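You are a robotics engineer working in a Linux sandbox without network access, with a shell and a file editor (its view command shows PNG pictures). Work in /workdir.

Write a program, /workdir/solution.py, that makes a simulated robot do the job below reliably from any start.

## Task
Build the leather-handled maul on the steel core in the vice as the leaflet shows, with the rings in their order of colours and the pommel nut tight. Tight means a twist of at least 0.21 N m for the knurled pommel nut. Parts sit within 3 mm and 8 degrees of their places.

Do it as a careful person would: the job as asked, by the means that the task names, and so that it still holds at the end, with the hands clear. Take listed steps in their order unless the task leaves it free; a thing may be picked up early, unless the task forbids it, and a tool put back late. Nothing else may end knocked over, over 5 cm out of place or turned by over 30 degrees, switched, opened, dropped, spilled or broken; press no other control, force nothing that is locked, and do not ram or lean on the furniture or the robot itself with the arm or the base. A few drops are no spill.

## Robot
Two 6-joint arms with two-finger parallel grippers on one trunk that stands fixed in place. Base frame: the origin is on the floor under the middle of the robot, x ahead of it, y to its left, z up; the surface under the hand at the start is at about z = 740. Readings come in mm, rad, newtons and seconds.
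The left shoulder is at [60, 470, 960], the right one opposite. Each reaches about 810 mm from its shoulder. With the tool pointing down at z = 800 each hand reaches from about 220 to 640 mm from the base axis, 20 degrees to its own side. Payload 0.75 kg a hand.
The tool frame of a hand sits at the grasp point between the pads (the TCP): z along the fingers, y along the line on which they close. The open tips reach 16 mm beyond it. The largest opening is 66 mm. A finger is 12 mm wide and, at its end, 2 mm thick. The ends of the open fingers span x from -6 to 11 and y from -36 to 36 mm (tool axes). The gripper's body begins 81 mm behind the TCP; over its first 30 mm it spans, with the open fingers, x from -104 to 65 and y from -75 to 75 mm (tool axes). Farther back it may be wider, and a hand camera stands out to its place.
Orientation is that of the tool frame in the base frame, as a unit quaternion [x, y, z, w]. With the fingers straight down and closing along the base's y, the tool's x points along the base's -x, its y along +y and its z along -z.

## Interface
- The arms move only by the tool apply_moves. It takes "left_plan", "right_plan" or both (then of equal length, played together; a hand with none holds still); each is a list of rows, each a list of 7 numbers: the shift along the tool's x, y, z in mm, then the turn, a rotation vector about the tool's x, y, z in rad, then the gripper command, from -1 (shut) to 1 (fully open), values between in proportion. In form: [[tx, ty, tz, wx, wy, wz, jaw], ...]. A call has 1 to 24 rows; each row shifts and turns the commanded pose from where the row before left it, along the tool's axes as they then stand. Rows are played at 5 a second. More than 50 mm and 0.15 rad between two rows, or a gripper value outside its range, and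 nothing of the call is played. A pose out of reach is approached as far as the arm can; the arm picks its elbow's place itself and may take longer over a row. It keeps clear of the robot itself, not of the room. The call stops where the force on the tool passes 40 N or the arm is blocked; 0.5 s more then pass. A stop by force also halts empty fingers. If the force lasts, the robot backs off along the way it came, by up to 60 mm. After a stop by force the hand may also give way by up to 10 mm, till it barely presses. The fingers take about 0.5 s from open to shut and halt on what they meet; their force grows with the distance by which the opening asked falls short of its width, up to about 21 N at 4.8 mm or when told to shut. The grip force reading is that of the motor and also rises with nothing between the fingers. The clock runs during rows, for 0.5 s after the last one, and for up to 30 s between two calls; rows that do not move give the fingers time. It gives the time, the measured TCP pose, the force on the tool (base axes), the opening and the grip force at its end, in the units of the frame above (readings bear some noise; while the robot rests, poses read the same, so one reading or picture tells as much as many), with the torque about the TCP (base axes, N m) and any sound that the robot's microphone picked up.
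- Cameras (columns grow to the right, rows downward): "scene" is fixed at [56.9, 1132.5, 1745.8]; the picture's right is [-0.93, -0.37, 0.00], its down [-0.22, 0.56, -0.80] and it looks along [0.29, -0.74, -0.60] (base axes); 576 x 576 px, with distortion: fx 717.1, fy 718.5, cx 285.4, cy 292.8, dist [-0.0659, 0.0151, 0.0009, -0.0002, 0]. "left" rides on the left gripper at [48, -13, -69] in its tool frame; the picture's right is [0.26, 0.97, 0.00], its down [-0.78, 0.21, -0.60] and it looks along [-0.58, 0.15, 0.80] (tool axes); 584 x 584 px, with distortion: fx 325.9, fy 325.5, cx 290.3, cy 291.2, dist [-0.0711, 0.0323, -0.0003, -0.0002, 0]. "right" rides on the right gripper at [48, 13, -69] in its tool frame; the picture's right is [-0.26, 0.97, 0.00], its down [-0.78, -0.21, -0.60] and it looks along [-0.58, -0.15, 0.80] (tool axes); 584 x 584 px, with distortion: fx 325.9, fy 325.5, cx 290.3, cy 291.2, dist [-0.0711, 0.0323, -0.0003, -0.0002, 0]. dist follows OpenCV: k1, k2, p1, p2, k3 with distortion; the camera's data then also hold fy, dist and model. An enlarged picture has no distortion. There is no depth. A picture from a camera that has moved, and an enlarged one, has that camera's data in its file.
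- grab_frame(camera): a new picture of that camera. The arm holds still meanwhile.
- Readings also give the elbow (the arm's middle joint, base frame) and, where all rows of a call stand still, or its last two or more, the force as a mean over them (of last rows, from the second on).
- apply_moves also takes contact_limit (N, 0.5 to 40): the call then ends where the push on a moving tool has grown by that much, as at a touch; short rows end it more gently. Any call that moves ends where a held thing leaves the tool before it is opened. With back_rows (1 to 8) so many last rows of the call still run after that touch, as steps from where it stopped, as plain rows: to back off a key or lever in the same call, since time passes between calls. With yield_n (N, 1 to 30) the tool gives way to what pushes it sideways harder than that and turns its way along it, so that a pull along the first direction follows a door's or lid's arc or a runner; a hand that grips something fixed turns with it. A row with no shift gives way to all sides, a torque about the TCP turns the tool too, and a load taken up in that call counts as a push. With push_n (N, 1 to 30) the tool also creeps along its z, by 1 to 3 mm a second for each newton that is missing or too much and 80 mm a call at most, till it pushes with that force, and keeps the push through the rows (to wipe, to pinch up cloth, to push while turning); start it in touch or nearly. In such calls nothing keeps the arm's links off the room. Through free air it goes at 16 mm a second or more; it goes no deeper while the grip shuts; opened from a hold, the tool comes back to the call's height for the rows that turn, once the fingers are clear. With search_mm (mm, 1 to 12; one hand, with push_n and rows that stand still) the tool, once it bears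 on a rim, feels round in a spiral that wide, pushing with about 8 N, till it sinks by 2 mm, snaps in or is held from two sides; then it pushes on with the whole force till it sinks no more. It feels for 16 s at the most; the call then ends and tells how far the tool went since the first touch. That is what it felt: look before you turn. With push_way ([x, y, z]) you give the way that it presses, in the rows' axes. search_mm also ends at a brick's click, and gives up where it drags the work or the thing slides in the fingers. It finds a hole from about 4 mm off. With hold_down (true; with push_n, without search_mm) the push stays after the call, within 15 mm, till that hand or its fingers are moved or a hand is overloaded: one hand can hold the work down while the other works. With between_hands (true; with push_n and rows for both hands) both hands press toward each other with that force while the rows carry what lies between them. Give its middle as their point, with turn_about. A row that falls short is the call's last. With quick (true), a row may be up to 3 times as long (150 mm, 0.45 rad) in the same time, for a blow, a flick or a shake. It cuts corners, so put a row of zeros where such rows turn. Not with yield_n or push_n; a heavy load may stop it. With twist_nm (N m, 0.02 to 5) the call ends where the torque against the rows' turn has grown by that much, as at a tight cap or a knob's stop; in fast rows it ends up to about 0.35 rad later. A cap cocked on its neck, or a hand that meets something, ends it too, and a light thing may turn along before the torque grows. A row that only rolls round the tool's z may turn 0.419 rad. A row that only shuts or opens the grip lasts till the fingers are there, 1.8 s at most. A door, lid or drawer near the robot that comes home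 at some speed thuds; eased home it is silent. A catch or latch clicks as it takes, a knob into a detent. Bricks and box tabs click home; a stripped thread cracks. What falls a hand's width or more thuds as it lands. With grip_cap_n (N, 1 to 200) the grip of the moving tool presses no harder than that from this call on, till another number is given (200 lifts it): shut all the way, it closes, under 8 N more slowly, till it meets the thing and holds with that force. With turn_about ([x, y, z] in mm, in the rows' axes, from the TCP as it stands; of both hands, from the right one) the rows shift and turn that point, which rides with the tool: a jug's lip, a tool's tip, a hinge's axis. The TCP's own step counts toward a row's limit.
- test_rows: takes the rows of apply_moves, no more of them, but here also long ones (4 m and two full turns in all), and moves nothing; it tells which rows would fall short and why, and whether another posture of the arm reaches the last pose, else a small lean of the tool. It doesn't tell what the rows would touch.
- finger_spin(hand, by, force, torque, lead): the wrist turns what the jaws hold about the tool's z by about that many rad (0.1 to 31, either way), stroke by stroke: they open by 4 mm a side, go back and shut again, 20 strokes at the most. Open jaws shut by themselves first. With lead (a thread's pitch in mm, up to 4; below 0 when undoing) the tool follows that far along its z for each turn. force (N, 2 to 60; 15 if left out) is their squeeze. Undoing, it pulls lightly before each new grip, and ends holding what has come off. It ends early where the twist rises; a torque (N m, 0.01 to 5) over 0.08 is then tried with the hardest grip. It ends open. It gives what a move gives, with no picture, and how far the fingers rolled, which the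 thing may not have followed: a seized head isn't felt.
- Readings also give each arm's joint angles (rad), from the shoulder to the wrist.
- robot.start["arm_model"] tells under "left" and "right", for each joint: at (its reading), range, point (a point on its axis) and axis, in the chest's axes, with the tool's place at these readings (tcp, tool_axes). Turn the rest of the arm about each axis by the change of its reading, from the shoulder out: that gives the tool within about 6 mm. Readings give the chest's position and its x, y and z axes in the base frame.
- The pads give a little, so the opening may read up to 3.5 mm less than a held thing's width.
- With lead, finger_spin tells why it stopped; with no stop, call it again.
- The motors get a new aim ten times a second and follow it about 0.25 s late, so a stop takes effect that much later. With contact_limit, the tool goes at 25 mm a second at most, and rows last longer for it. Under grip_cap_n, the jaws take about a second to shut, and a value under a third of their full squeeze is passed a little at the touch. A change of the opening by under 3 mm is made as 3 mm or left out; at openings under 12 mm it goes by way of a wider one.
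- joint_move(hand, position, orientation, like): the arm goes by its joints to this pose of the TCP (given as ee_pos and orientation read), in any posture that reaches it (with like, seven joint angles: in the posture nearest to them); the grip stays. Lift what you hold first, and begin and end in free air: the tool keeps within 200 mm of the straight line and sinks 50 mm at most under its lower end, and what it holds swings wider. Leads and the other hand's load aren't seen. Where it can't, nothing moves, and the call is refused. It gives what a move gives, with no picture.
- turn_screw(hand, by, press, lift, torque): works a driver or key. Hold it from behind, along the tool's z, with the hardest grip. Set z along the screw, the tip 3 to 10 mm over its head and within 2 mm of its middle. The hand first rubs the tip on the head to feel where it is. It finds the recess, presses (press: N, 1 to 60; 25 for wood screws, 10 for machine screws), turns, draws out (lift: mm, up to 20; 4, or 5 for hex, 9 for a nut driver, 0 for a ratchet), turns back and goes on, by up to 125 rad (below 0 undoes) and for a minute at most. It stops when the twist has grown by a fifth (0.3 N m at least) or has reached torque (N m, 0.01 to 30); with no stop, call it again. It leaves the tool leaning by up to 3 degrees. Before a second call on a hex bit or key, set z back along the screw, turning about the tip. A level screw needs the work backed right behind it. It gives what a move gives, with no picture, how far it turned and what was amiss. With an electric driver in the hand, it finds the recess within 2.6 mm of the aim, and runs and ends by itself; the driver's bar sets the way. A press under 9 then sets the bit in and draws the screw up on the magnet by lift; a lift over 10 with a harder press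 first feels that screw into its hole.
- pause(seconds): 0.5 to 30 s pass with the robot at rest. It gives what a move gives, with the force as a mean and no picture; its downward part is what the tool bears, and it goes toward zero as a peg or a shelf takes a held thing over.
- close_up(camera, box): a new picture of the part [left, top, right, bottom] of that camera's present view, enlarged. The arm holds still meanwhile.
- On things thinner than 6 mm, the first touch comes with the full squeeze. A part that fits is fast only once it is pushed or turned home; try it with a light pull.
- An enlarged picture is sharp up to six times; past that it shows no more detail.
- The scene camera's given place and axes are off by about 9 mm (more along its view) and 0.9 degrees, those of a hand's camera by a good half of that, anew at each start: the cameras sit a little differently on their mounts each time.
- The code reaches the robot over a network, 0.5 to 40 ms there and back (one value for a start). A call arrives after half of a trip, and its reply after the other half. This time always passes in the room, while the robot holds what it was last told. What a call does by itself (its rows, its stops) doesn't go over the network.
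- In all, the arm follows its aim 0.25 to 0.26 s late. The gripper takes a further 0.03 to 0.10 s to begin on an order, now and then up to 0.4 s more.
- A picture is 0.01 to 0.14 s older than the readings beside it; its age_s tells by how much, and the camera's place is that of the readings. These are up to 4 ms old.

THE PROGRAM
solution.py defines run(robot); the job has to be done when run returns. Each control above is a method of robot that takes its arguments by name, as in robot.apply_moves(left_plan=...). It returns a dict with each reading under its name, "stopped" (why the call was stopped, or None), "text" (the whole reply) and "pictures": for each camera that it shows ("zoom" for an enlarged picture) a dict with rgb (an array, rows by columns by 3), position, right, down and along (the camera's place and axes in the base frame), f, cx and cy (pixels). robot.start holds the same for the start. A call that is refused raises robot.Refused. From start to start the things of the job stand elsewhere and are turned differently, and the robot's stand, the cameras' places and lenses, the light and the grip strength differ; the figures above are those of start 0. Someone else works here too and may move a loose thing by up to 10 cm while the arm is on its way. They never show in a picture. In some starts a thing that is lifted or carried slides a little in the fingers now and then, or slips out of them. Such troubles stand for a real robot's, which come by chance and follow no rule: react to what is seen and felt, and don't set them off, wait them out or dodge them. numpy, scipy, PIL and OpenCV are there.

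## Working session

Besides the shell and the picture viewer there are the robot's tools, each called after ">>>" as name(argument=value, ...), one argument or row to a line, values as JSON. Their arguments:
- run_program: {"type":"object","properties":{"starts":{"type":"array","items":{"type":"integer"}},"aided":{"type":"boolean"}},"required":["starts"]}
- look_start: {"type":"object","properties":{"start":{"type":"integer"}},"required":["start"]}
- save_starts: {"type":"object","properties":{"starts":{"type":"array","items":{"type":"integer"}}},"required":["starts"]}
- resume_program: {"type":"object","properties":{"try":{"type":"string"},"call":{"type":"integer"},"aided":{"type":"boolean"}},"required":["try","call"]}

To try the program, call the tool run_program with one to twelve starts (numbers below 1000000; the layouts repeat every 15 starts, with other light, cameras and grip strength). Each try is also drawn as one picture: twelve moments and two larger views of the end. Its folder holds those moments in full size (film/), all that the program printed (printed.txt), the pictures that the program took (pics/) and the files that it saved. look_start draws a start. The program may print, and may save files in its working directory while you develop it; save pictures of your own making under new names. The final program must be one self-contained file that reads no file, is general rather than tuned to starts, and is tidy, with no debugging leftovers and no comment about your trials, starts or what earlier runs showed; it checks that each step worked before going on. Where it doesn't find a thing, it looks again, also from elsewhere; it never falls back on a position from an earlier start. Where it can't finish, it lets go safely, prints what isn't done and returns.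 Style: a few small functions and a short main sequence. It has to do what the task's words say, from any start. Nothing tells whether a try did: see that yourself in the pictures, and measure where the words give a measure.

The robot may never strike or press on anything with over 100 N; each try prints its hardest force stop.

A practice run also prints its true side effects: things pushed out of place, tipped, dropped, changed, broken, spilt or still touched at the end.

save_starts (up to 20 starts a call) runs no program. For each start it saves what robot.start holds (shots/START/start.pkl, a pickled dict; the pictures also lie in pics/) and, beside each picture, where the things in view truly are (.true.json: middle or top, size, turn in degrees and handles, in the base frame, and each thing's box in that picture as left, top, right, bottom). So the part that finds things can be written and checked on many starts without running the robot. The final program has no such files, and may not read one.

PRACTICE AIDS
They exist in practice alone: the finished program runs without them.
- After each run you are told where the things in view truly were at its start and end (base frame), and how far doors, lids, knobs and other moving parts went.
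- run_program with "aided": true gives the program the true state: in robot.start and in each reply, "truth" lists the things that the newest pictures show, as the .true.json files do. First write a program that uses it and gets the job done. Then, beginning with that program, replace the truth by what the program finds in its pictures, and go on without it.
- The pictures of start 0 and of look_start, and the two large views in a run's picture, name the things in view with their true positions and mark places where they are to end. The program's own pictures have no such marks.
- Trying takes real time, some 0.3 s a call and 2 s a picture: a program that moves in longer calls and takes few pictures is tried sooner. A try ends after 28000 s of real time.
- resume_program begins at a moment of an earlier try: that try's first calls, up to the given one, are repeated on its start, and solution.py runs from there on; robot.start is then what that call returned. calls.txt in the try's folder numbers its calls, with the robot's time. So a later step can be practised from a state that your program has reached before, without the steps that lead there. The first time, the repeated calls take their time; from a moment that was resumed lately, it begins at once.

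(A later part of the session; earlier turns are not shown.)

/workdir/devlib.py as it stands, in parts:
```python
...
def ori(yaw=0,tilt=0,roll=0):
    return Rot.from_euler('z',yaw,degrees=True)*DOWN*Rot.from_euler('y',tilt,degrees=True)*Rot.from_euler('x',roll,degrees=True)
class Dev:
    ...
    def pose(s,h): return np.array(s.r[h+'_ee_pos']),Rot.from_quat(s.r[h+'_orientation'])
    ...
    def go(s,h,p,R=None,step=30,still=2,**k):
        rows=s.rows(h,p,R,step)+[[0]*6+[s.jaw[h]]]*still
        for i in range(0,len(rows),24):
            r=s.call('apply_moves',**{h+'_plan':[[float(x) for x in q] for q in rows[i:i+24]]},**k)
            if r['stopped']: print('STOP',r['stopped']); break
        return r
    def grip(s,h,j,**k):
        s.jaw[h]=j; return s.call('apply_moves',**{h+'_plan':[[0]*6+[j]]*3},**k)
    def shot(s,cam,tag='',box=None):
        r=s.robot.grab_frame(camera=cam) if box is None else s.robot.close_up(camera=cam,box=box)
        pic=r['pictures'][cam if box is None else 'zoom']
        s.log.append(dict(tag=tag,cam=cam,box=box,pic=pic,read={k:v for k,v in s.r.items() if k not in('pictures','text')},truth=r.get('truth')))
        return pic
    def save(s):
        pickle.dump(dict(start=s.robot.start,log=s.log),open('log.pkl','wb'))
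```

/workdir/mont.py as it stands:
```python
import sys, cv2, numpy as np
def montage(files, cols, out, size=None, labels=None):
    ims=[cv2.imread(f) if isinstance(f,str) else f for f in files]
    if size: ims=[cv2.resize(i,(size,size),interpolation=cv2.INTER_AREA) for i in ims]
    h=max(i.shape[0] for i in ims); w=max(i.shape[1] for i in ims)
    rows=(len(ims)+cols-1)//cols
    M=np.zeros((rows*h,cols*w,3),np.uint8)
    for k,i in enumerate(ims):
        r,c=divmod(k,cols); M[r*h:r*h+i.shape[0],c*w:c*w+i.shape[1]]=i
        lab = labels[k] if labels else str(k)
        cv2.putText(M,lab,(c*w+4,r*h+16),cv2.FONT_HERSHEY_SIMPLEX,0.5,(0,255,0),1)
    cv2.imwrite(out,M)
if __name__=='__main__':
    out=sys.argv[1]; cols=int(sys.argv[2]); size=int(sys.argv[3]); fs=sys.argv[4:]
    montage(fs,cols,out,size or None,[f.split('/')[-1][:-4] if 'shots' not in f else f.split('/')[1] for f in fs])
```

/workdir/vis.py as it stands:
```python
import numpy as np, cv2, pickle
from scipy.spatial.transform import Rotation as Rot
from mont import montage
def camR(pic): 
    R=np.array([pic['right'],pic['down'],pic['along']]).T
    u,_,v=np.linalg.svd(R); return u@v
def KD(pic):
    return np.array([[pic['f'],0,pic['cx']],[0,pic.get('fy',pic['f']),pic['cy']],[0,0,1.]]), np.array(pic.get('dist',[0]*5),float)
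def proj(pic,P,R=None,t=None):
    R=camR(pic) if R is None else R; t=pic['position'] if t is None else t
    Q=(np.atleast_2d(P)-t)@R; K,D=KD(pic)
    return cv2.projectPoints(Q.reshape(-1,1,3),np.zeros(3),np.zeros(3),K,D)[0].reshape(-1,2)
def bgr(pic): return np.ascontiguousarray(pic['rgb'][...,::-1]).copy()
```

View /workdir/v/a.png

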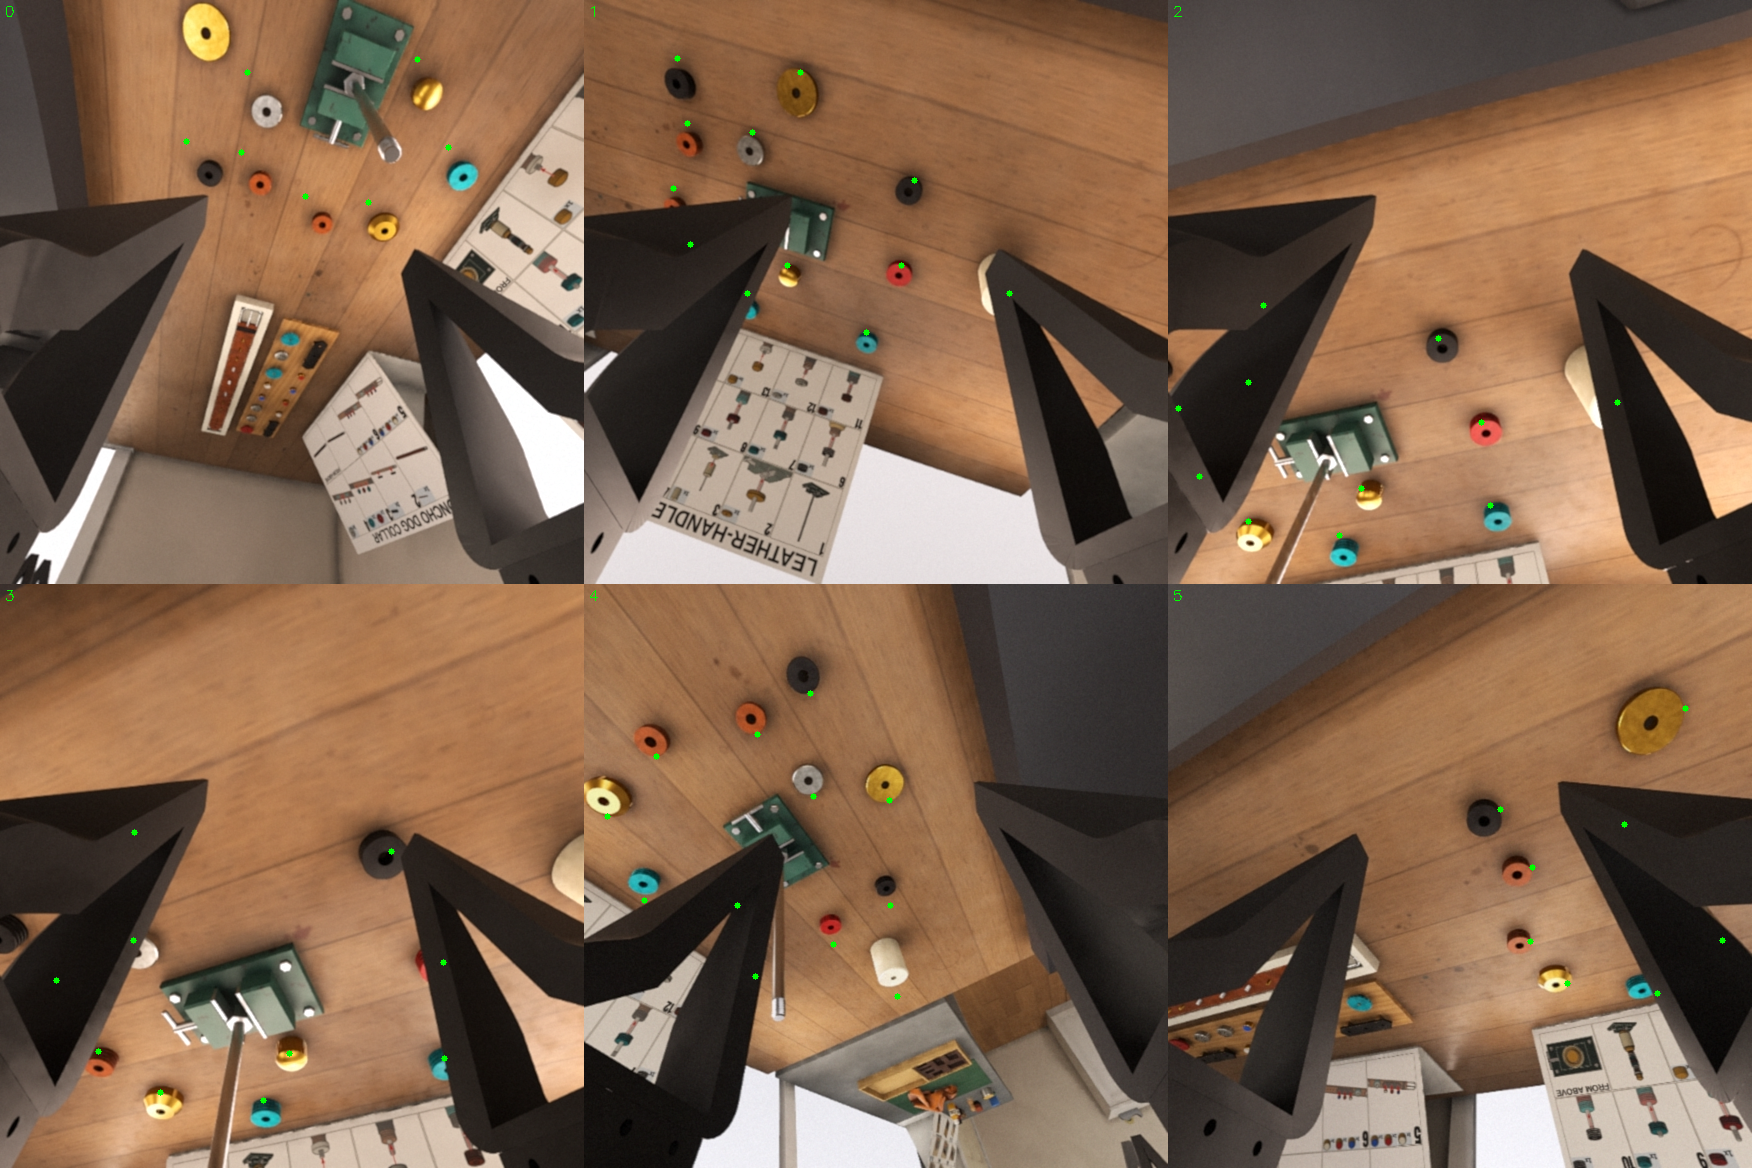

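```bash
cd /workdir; cat > exp2.py <<'EOF'
def proj(pic,P):
    q=np.array([pic['right'],pic['down'],pic['along']])@(np.array(P)-pic['position'])
    return np.array([pic['cx'],pic['cy']])+pic['f']*q[:2]/q[2], q[2]
def box(u,s,n=576):
    u=np.clip(u,s,n-s); return [int(u[0]-s),int(u[1]-s),int(u[0]+s),int(u[1]+s)]
def run(robot):
    d=Dev(robot); rng=np.random.default_rng(1)
    T=robot.start['truth']
    d.go('right',[250,-450,1120],ori(0))
    sc=robot.start['pictures']['scene']
    for t in T:
        if t['centre'][1]<0 and 'ring' in t['name'] and t['size'][0]!=29: continue
        c=np.array(t['centre']); h='left'
        if 'ferr' in t['name']: continue
        if np.hypot(c[0]-465,c[1]-133)<120: continue
        d.go(h,[*d.pose(h)[0][:2],1060]); d.go(h,[c[0],c[1],1060],ori(0)); d.go(h,[c[0],c[1],t['foot_top_z'][1]+45],ori(0))
        p=d.shot(h,t['name']); u,z=proj(p,c); d.shot(h,t['name'],box(u,110,584))
    d.go(h,[*d.pose(h)[0][:2],1060])
    d.go(h,[465,133,1060],ori(0)); p=d.shot(h,'tip'); d.shot(h,'tip',[190,150,390,350]); d.shot('scene','tip',[200,150,400,350])
    d.go(h,[400,133,1060],ori(0)); d.go(h,[400,133,1000],ori(0)); p=d.shot(h,'tip'); d.shot('scene','tip',[230,170,430,370])
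    d.go(h,[330,200,1000],ori(-45,-60)); d.shot(h,'side'); d.shot('scene','side',[230,170,530,470])
    d.go(h,[330,300,1000],ori(0)); 
    for j in (-1,-0.5,0,0.5,1):
        d.grip(h,j); d.shot(h,'jaw'); print(j,d.r['left_finger_gap'],d.r['left_grip_force'])
    d.go(h,[330,300,1000],ori(-90)); d.shot('scene','hand',[250,170,480,400])
    d.save()
EOF
cat devlib.py exp2.py > solution.py
```

```text
(no output)
```

>>> run_program(
  starts=[0],
  aided=true,
)

```text
start 0: the program ran to its end; ended at 70 s after 66 calls; force stops 3, the hardest at 45 N; side effects: none; picture: runs/005_start0/film.png
truly, at the start (base frame, mm): wide brass washer middle [306.0, 114.0, 744.0], turned -59.0 degrees; maul head middle [439.0, 413.0, 775.0], turned -57.0 degrees; tapered brass ferrule middle [582.0, -34.0, 748.0], turned -111.0 degrees; leather handle ring middle [398.0, -26.0, 747.0], turned 73.0 degrees; leather handle ring middle [331.0, -34.0, 747.0], turned 64.0 degrees; leather handle ring middle [639.0, 68.0, 747.0], turned -12.0 degrees; leather handle ring middle [486.0, 289.0, 747.0], turned -86.0 degrees; leather handle ring middle [625.0, 275.0, 747.0], turned -153.0 degrees; leather handle ring middle [374.0, 268.0, 747.0], turned 91.0 degrees; leather handle ring middle [496.0, -56.0, 747.0], turned -60.0 degrees; steel butt ring middle [384.0, 61.0, 745.0], turned 169.0 degrees; knurled pommel nut middle [547.0, 134.0, 751.0], turned -38.0 degrees
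truly, at the end (base frame, mm): wide brass washer middle [306.0, 114.0, 744.0], turned -59.0 degrees; maul head middle [439.0, 413.0, 775.0], turned -57.0 degrees; tapered brass ferrule middle [582.0, -34.0, 748.0], turned -111.0 degrees; leather handle ring middle [398.0, -26.0, 747.0], turned 73.0 degrees; leather handle ring middle [331.0, -34.0, 747.0], turned 64.0 degrees; leather handle ring middle [639.0, 68.0, 747.0], turned -12.0 degrees; leather handle ring middle [486.0, 289.0, 747.0], turned -86.0 degrees; leather handle ring middle [625.0, 275.0, 747.0], turned -153.0 degrees; leather handle ring middle [374.0, 268.0, 747.0], turned 91.0 degrees; leather handle ring middle [496.0, -56.0, 747.0], turned -60.0 degrees; steel butt ring middle [384.0, 61.0, 745.0], turned 169.0 degrees; knurled pommel nut middle [547.0, 134.0, 751.0], turned -38.0 degrees; dog collar middle [440.0, -512.0, 755.0], turned -90.0 degrees
STOP stopped in row 11 (left hand): the force on the tool passed its limit at 40 N (the readings are from after the stop); the commanded pose is now the measured one
STOP stopped in row 8 (left hand): the force on the tool passed its limit at 45 N (the readings are from after the stop); the commanded pose is now the measured one
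STOP stopped in row 3 (left hand): the force on the tool passed its limit at 40 N (the readings are from after the stop); the commanded pose is now the measured one
-1 0.0 15.3
-0.5 16.0 0.0
0 33.1 0.0
0.5 49.0 0.1
1 66.1 0.1
```

```bash
cd /workdir; d=$(ls -d runs/* | tail -1); cat $d/printed.txt; python - $d <<'EOF'
from vis import *
import sys
L=pickle.load(open(sys.argv[1]+'/log.pkl','rb'))['log']
print([(i,e['tag'],e['cam']) for i,e in enumerate(L)])
k=[i for i,e in enumerate(L) if e['tag']=='tip'][0]
montage([bgr(e['pic']) for e in L[:k] if e['box']],3,'v/a.png',480)
montage([bgr(e['pic']) for e in L[k:k+7]+L[-1:]+L[k+7:k+8]],3,'v/b.png')
EOF
```

```text
STOP stopped in row 11 (left hand): the force on the tool passed its limit at 40 N (the readings are from after the stop); the commanded pose is now the measured one
STOP stopped in row 8 (left hand): the force on the tool passed its limit at 45 N (the readings are from after the stop); the commanded pose is now the measured one
STOP stopped in row 3 (left hand): the force on the tool passed its limit at 40 N (the readings are from after the stop); the commanded pose is now the measured one
-1 0.0 15.3
-0.5 16.0 0.0
0 33.1 0.0
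0.5 49.0 0.1
1 66.1 0.1
[(0, 'wide brass washer', 'left'), (1, 'wide brass washer', 'left'), (2, 'maul head', 'left'), (3, 'maul head', 'left'), (4, 'leather handle ring', 'left'), (5, 'leather handle ring', 'left'), (6, 'leather handle ring', 'left'), (7, 'leather handle ring', 'left'), (8, 'leather handle ring', 'left'), (9, 'leather handle ring', 'left'), (10, 'leather handle ring', 'left'), (11, 'leather handle ring', 'left'), (12, 'leather handle ring', 'left'), (13, 'leather handle ring', 'left'), (14, 'leather handle ring', 'left'), (15, 'leather handle ring', 'left'), (16, 'tip', 'left'), (17, 'tip', 'left'), (18, 'tip', 'scene'), (19, 'tip', 'left'), (20, 'tip', 'scene'), (21, 'side', 'left'), (22, 'side', 'scene'), (23, 'jaw', 'left'), (24, 'jaw', 'left'), (25, 'jaw', 'left'), (26, 'jaw', 'left'), (27, 'jaw', 'left'), (28, 'hand', 'scene')]
```

View /workdir/v/a.png

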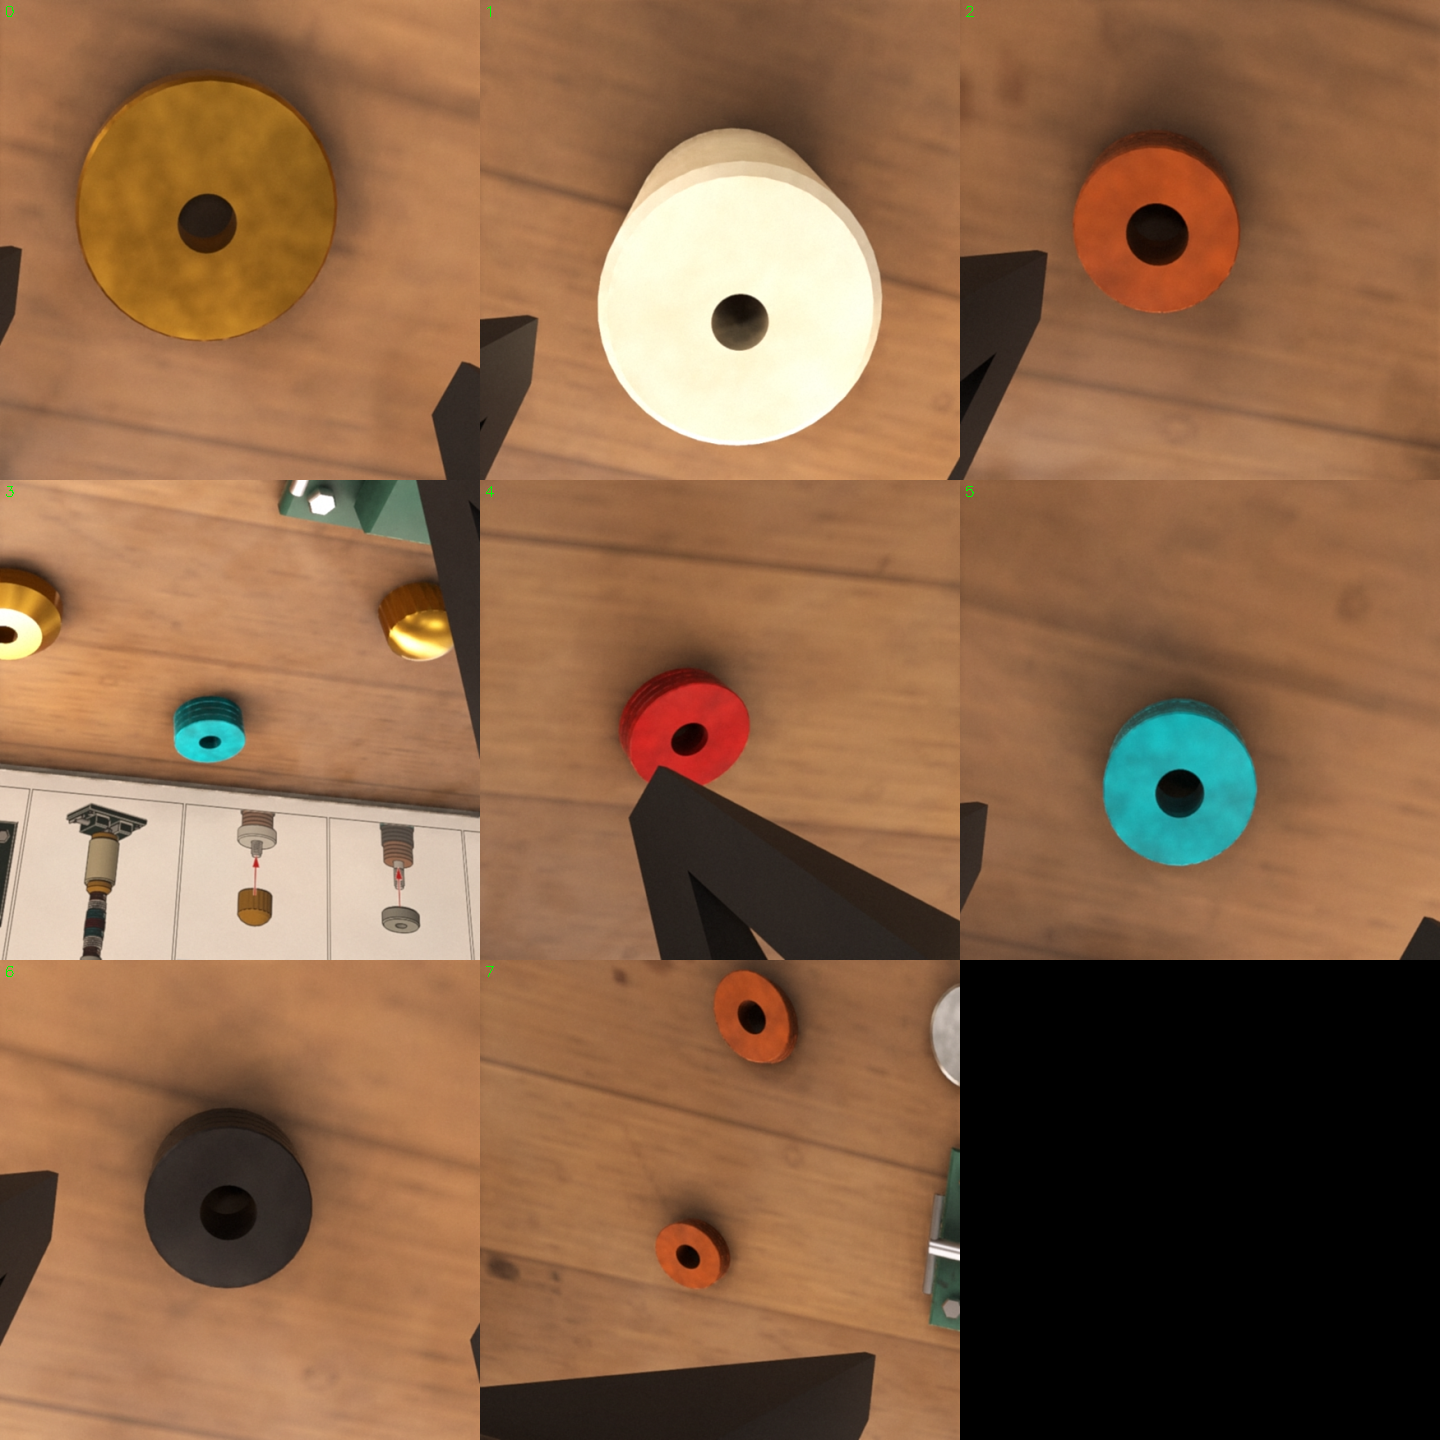

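View /workdir/v/b.png

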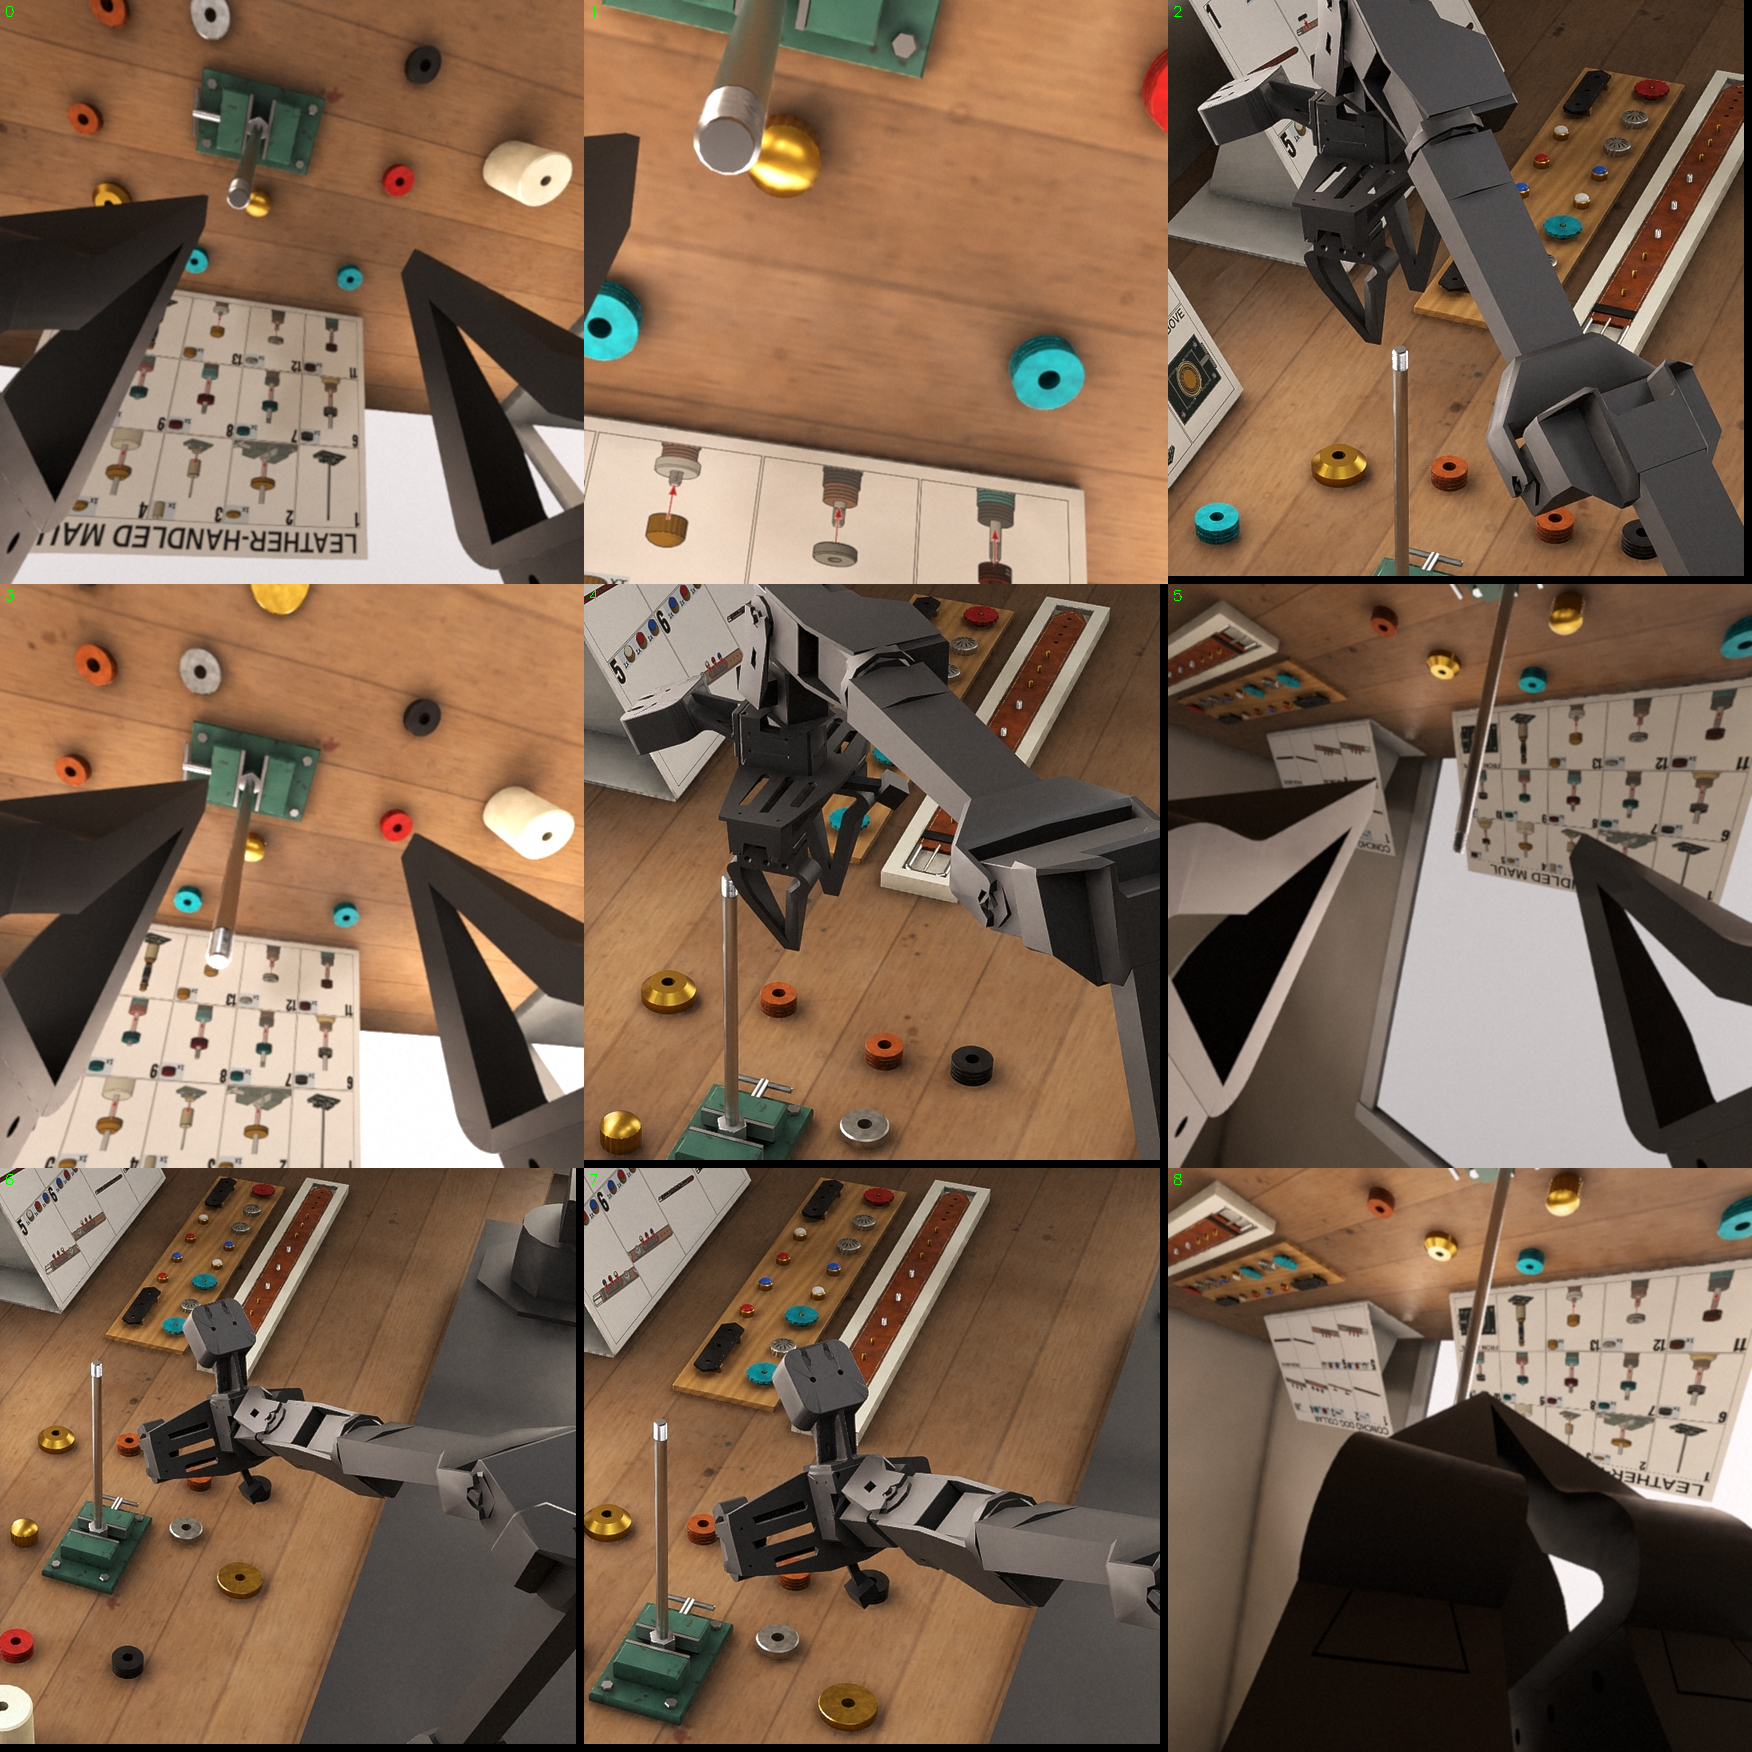

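```bash
cd /workdir; d=$(ls -d runs/* | tail -1); python - $d <<'EOF'
from vis import *
import sys
L=pickle.load(open(sys.argv[1]+'/log.pkl','rb'))['log']
for i,e in enumerate(L):
    if e['box'] and i<28: continue
    r=e['read']; print(i,e['tag'][:6],r['left_ee_pos'],r['left_orientation'],r['left_joint angles'],r['left_elbow'],r['left_ft_force'],[k for k in r if 'short' in k or 'reach' in k])
EOF
sed -n '14,24p;36,42p' $d/calls.txt | cut -c1-200
```

```text
0 wide b [309.4, 107.0, 801.0] [0.001, 1.0, -0.004, 0.006] [0.97, 0.532, 0.0, 1.714, -0.005, 0.881, 0.972] [175.1, 302.1, 1188.0] [0.8, -0.2, 1.6] []
2 maul h [444.7, 412.4, 860.4] [0.0, 1.0, -0.003, 0.008] [0.147, 0.279, 0.0, 1.902, 0.003, 0.946, 0.145] [198.0, 450.2, 1232.0] [0.6, 0.8, 1.8] []
4 leathe [401.5, -22.0, 800.2] [-0.001, 1.0, 0.002, 0.002] [0.965, 1.176, 0.0, 0.463, -0.005, 1.504, 0.967] [231.0, 222.9, 1019.9] [-6.1, 8.8, 1.1] []
6 leathe [408.7, -21.5, 878.1] [-0.002, 1.0, -0.016, 0.015] [0.955, 1.145, 0.0, 0.265, -0.005, 1.688, 0.958] [232.0, 227.1, 1030.0] [-5.0, 8.1, 4.2] ['left hand out of reach, approached as far as the arm can']
8 leathe [455.6, 199.4, 868.0] [0.072, 0.997, -0.025, 0.003] [0.583, 0.517, 0.0, 1.478, 0.045, 1.117, 0.421] [226.9, 360.0, 1191.0] [1.7, -0.7, -1.2] []
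10 leathe [631.4, 269.7, 831.8] [0.003, 1.0, -0.01, 0.022] [0.335, 1.122, 0.0, 0.466, 0.003, 1.506, 0.33] [340.0, 372.0, 1037.1] [-24.1, 8.5, 4.8] []
12 leathe [370.2, 265.3, 802.9] [0.001, 1.0, -0.004, 0.003] [0.581, 0.363, 0.0, 2.014, 0.003, 0.756, 0.578] [196.1, 380.8, 1219.2] [-0.1, -0.4, 1.3] []
14 leathe [443.3, 85.2, 1031.1] [0.0, 1.0, -0.001, 0.004] [0.789, 0.897, 0.0, 0.225, -0.003, 2.014, 0.787] [251.1, 277.1, 1100.9] [-0.3, 0.7, 0.6] ['left hand out of reach, approached as far as the arm can']
16 tip [466.6, 131.0, 1058.4] [-0.002, 1.0, -0.003, 0.005] [0.695, 0.815, 0.0, 0.286, -0.002, 2.028, 0.698] [258.9, 304.1, 1122.1] [-3.7, 3.4, -2.6] []
19 tip [401.3, 132.7, 1001.4] [0.002, 1.0, -0.001, 0.002] [0.78, 0.431, 0.0, 1.162, 0.0, 1.545, 0.777] [187.8, 344.0, 1208.0] [4.3, -4.3, 0.5] []
21 side [329.1, 195.8, 1004.2] [0.32, 0.814, -0.187, 0.448] [0.812, -0.339, 0.0, 2.443, -0.93, 0.042, 0.972] [29.9, 502.0, 1263.1] [2.0, -2.7, 0.2] ['left hand out of reach, approached as far as the arm can']
23 jaw [329.3, 197.0, 1003.3] [0.32, 0.814, -0.187, 0.447] [0.81, -0.34, 0.0, 2.449, -1.005, 0.04, 1.047] [29.9, 502.0, 1263.1] [1.9, -2.6, -0.3] []
24 jaw [329.3, 197.3, 1003.4] [0.32, 0.814, -0.186, 0.448] [0.81, -0.34, 0.0, 2.449, -0.998, 0.04, 1.038] [29.9, 502.0, 1263.1] [0.1, -1.5, -0.4] []
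25 jaw [329.2, 197.3, 1003.2] [0.32, 0.814, -0.186, 0.448] [0.81, -0.34, 0.0, 2.449, -0.995, 0.04, 1.033] [29.9, 502.0, 1263.1] [1.8, -2.4, 0.5] []
26 jaw [329.3, 198.2, 1002.8] [0.321, 0.814, -0.183, 0.448] [0.81, -0.34, 0.0, 2.449, -1.03, 0.045, 1.066] [29.9, 502.0, 1263.1] [1.3, -1.7, 0.3] []
27 jaw [328.8, 196.9, 1003.9] [0.321, 0.812, -0.188, 0.449] [0.808, -0.342, 0.0, 2.449, -1.03, 0.035, 1.068] [29.0, 502.0, 1263.1] [0.8, -2.4, 1.3] []
28 hand [328.8, 197.0, 1003.8] [0.321, 0.812, -0.188, 0.449] [0.808, -0.342, 0.0, 2.45, -1.03, 0.035, 1.068] [29.0, 502.0, 1263.1] [1.0, -2.3, 0.6] ['left hand out of reach, approached as far as the arm can']
14 26.0 s apply_moves
15 26.0 s grab_frame
16 26.0 s close_up
17 27.0 s apply_moves
18 27.7 s apply_moves
19 28.4 s apply_moves
20 28.4 s grab_frame
21 28.4 s close_up
22 29.2 s apply_moves
23 31.9 s apply_moves
24 33.8 s apply_moves
36 47.6 s close_up
37 50.3 s apply_moves
38 52.3 s apply_moves
39 53.2 s apply_moves
40 53.3 s grab_frame
41 53.3 s close_up
42 54.0 s apply_moves
```

View /workdir/runs/005_start0/film.png

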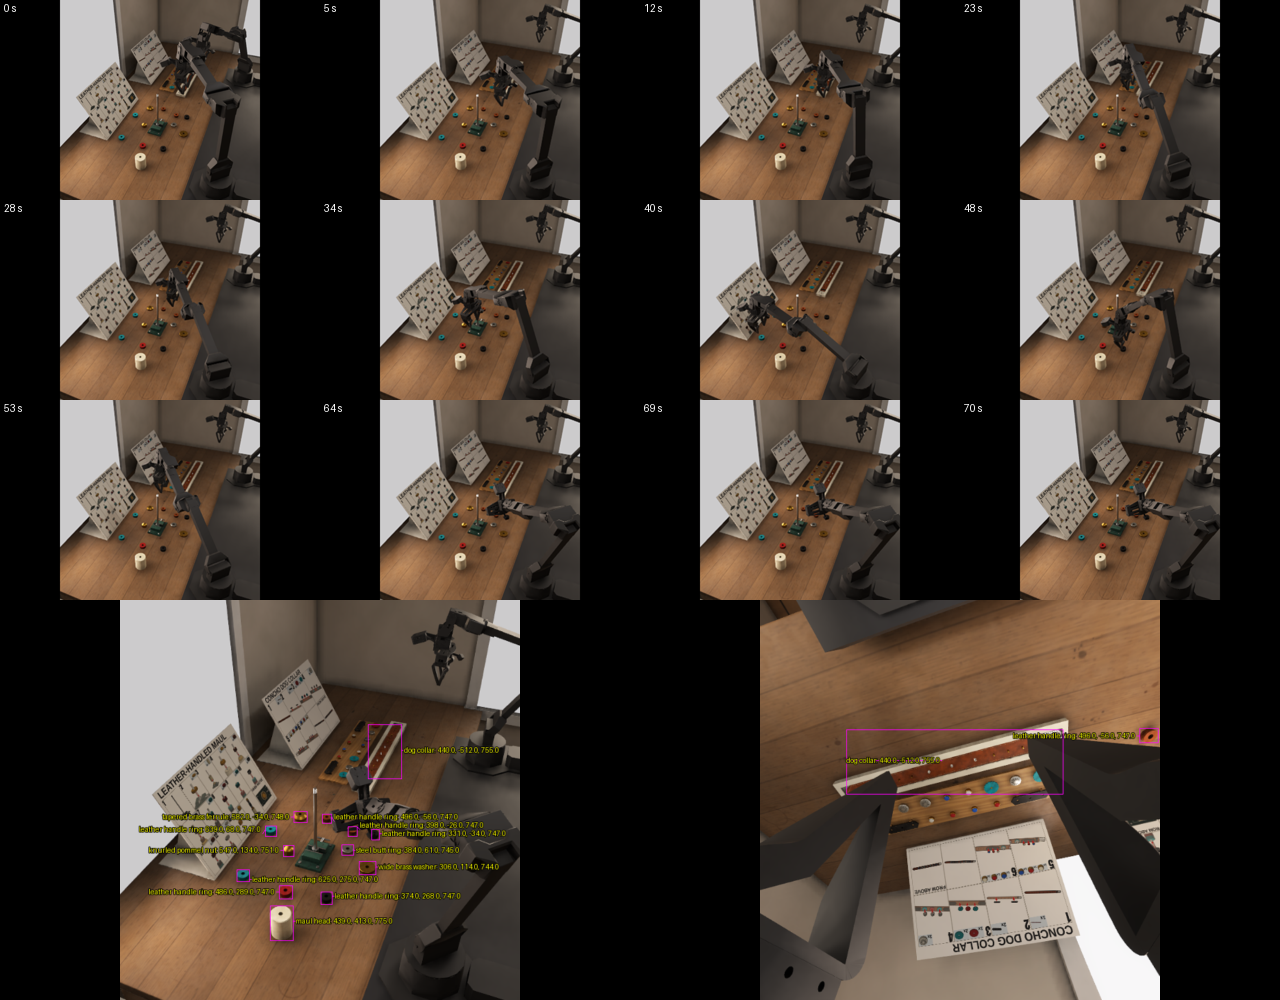

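```bash
cd /workdir; cat > cores.py <<'EOF'
from vis import *
import json
from scipy.optimize import least_squares
def truecam(s):
    d=pickle.load(open(f'shots/{s}/start.pkl','rb')); pic=d['pictures']['scene']
    T=[t for t in json.load(open(f'shots/{s}/pics/000_scene.true.json'))['things'] if 'collar' not in t['name'] and 'leaflet' not in t['name']]
    P=np.array([t['centre'] for t in T]); U=np.array([[(t['box'][0]+t['box'][2])/2,(t['box'][1]+t['box'][3])/2] for t in T])
    R0=camR(pic)
    def f(x): return np.r_[(proj(pic,P,Rot.from_rotvec(x[:3]).as_matrix()@R0,pic['position']+x[3:])-U).ravel(),x[3:]/9*.5]
    x=least_squares(f,np.zeros(6),loss='soft_l1').x
    return d,pic,Rot.from_rotvec(x[:3]).as_matrix()@R0,pic['position']+x[3:]
def things(s):
    T={}
    for c in ['scene','left','right']:
        for t in json.load(open(f'shots/{s}/pics/000_{c}.true.json'))['things']: T[tuple(t['centre'])]=t
    return [t for t in T.values() if 'collar' not in t['name'] and 'leaflet' not in t['name']]
if __name__=='__main__':
  ims=[];out={}
  for s in range(15):
    d,pic,R,t=truecam(s)
    X,Y=np.meshgrid(np.arange(860,140,-2.),np.arange(560,-600,-2.),indexing='ij')
    def top(z):
        u=proj(pic,np.c_[X.ravel(),Y.ravel(),np.full(X.size,z)],R,t).astype(np.float32).reshape(*X.shape,2)
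        return cv2.remap(bgr(pic),u[...,0],u[...,1],cv2.INTER_LINEAR)
    im=top(760); b,g,r=[im[...,i].astype(float)+3 for i in range(3)]
    m=((g>1.25*r)&(g>1.05*b)&(X<650)&(abs(Y)<300)).astype(np.uint8); m=cv2.morphologyEx(m,cv2.MORPH_CLOSE,np.ones((11,11),np.uint8))
    n,l,st,ce=cv2.connectedComponentsWithStats(m); k=1+np.argmax(st[1:,4]); c=np.array([X[l==k].mean(),Y[l==k].mean()]); out[s]=c
    P=np.array([t['centre'][:2] for t in things(s)])
    dl=lambda p:np.linalg.norm(p-[60,470],axis=-1); dr=lambda p:np.linalg.norm(p-[60,-470],axis=-1)
    print(s,c.round(),'L',int(dl(c)),'R',int(dr(c)),'nearest',np.sort(np.linalg.norm(P-c,axis=1))[:3].round(),'worst',np.sort(np.minimum(dl(P),dr(P)))[-3:].round(), 'mingap',np.sort(np.linalg.norm(P[:,None]-P,axis=2).ravel())[len(P)].round())
    ims.append(top(740))
  pickle.dump(out,open('cores.pkl','wb'))
  montage(ims,3,'v/a.png')
EOF
python cores.py
```

```text
0 [458. 138.] L 518 R 726 nearest [ 89. 107. 154.] worst [601. 680. 705.] mingap 67.0
1 [458. 183.] L 490 R 764 nearest [ 94. 104. 116.] worst [605. 677. 709.] mingap 76.0
2 [459.  33.] L 591 R 641 nearest [ 83.  97. 116.] worst [633. 693. 716.] mingap 64.0
3 [456. -11.] L 623 R 606 nearest [ 77.  97. 118.] worst [585. 649. 669.] mingap 76.0
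4 [ 453. -147.] L 731 R 509 nearest [ 99. 127. 129.] worst [556. 606. 633.] mingap 76.0
5 [459. -43.] L 649 R 584 nearest [ 59. 109. 113.] worst [584. 618. 663.] mingap 77.0
6 [460. -14.] L 627 R 606 nearest [ 82. 108. 117.] worst [616. 629. 659.] mingap 64.0
7 [ 456. -149.] L 735 R 509 nearest [114. 128. 147.] worst [643. 648. 651.] mingap 68.0
8 [461.  33.] L 593 R 643 nearest [103. 113. 137.] worst [568. 632. 674.] mingap 62.0
9 [458.  14.] L 605 R 626 nearest [ 98.  98. 121.] worst [656. 664. 721.] mingap 71.0
10 [ 456. -138.] L 725 R 516 nearest [ 88.  90. 127.] worst [645. 689. 693.] mingap 66.0
11 [ 459. -136.] L 725 R 520 nearest [107. 141. 144.] worst [629. 664. 725.] mingap 65.0
12 [456. 161.] L 502 R 744 nearest [106. 116. 117.] worst [612. 666. 690.] mingap 69.0
13 [456. -12.] L 624 R 605 nearest [ 84. 118. 128.] worst [577. 627. 644.] mingap 61.0
14 [ 461. -115.] L 709 R 535 nearest [126. 147. 148.] worst [601. 652. 654.] mingap 82.0
```

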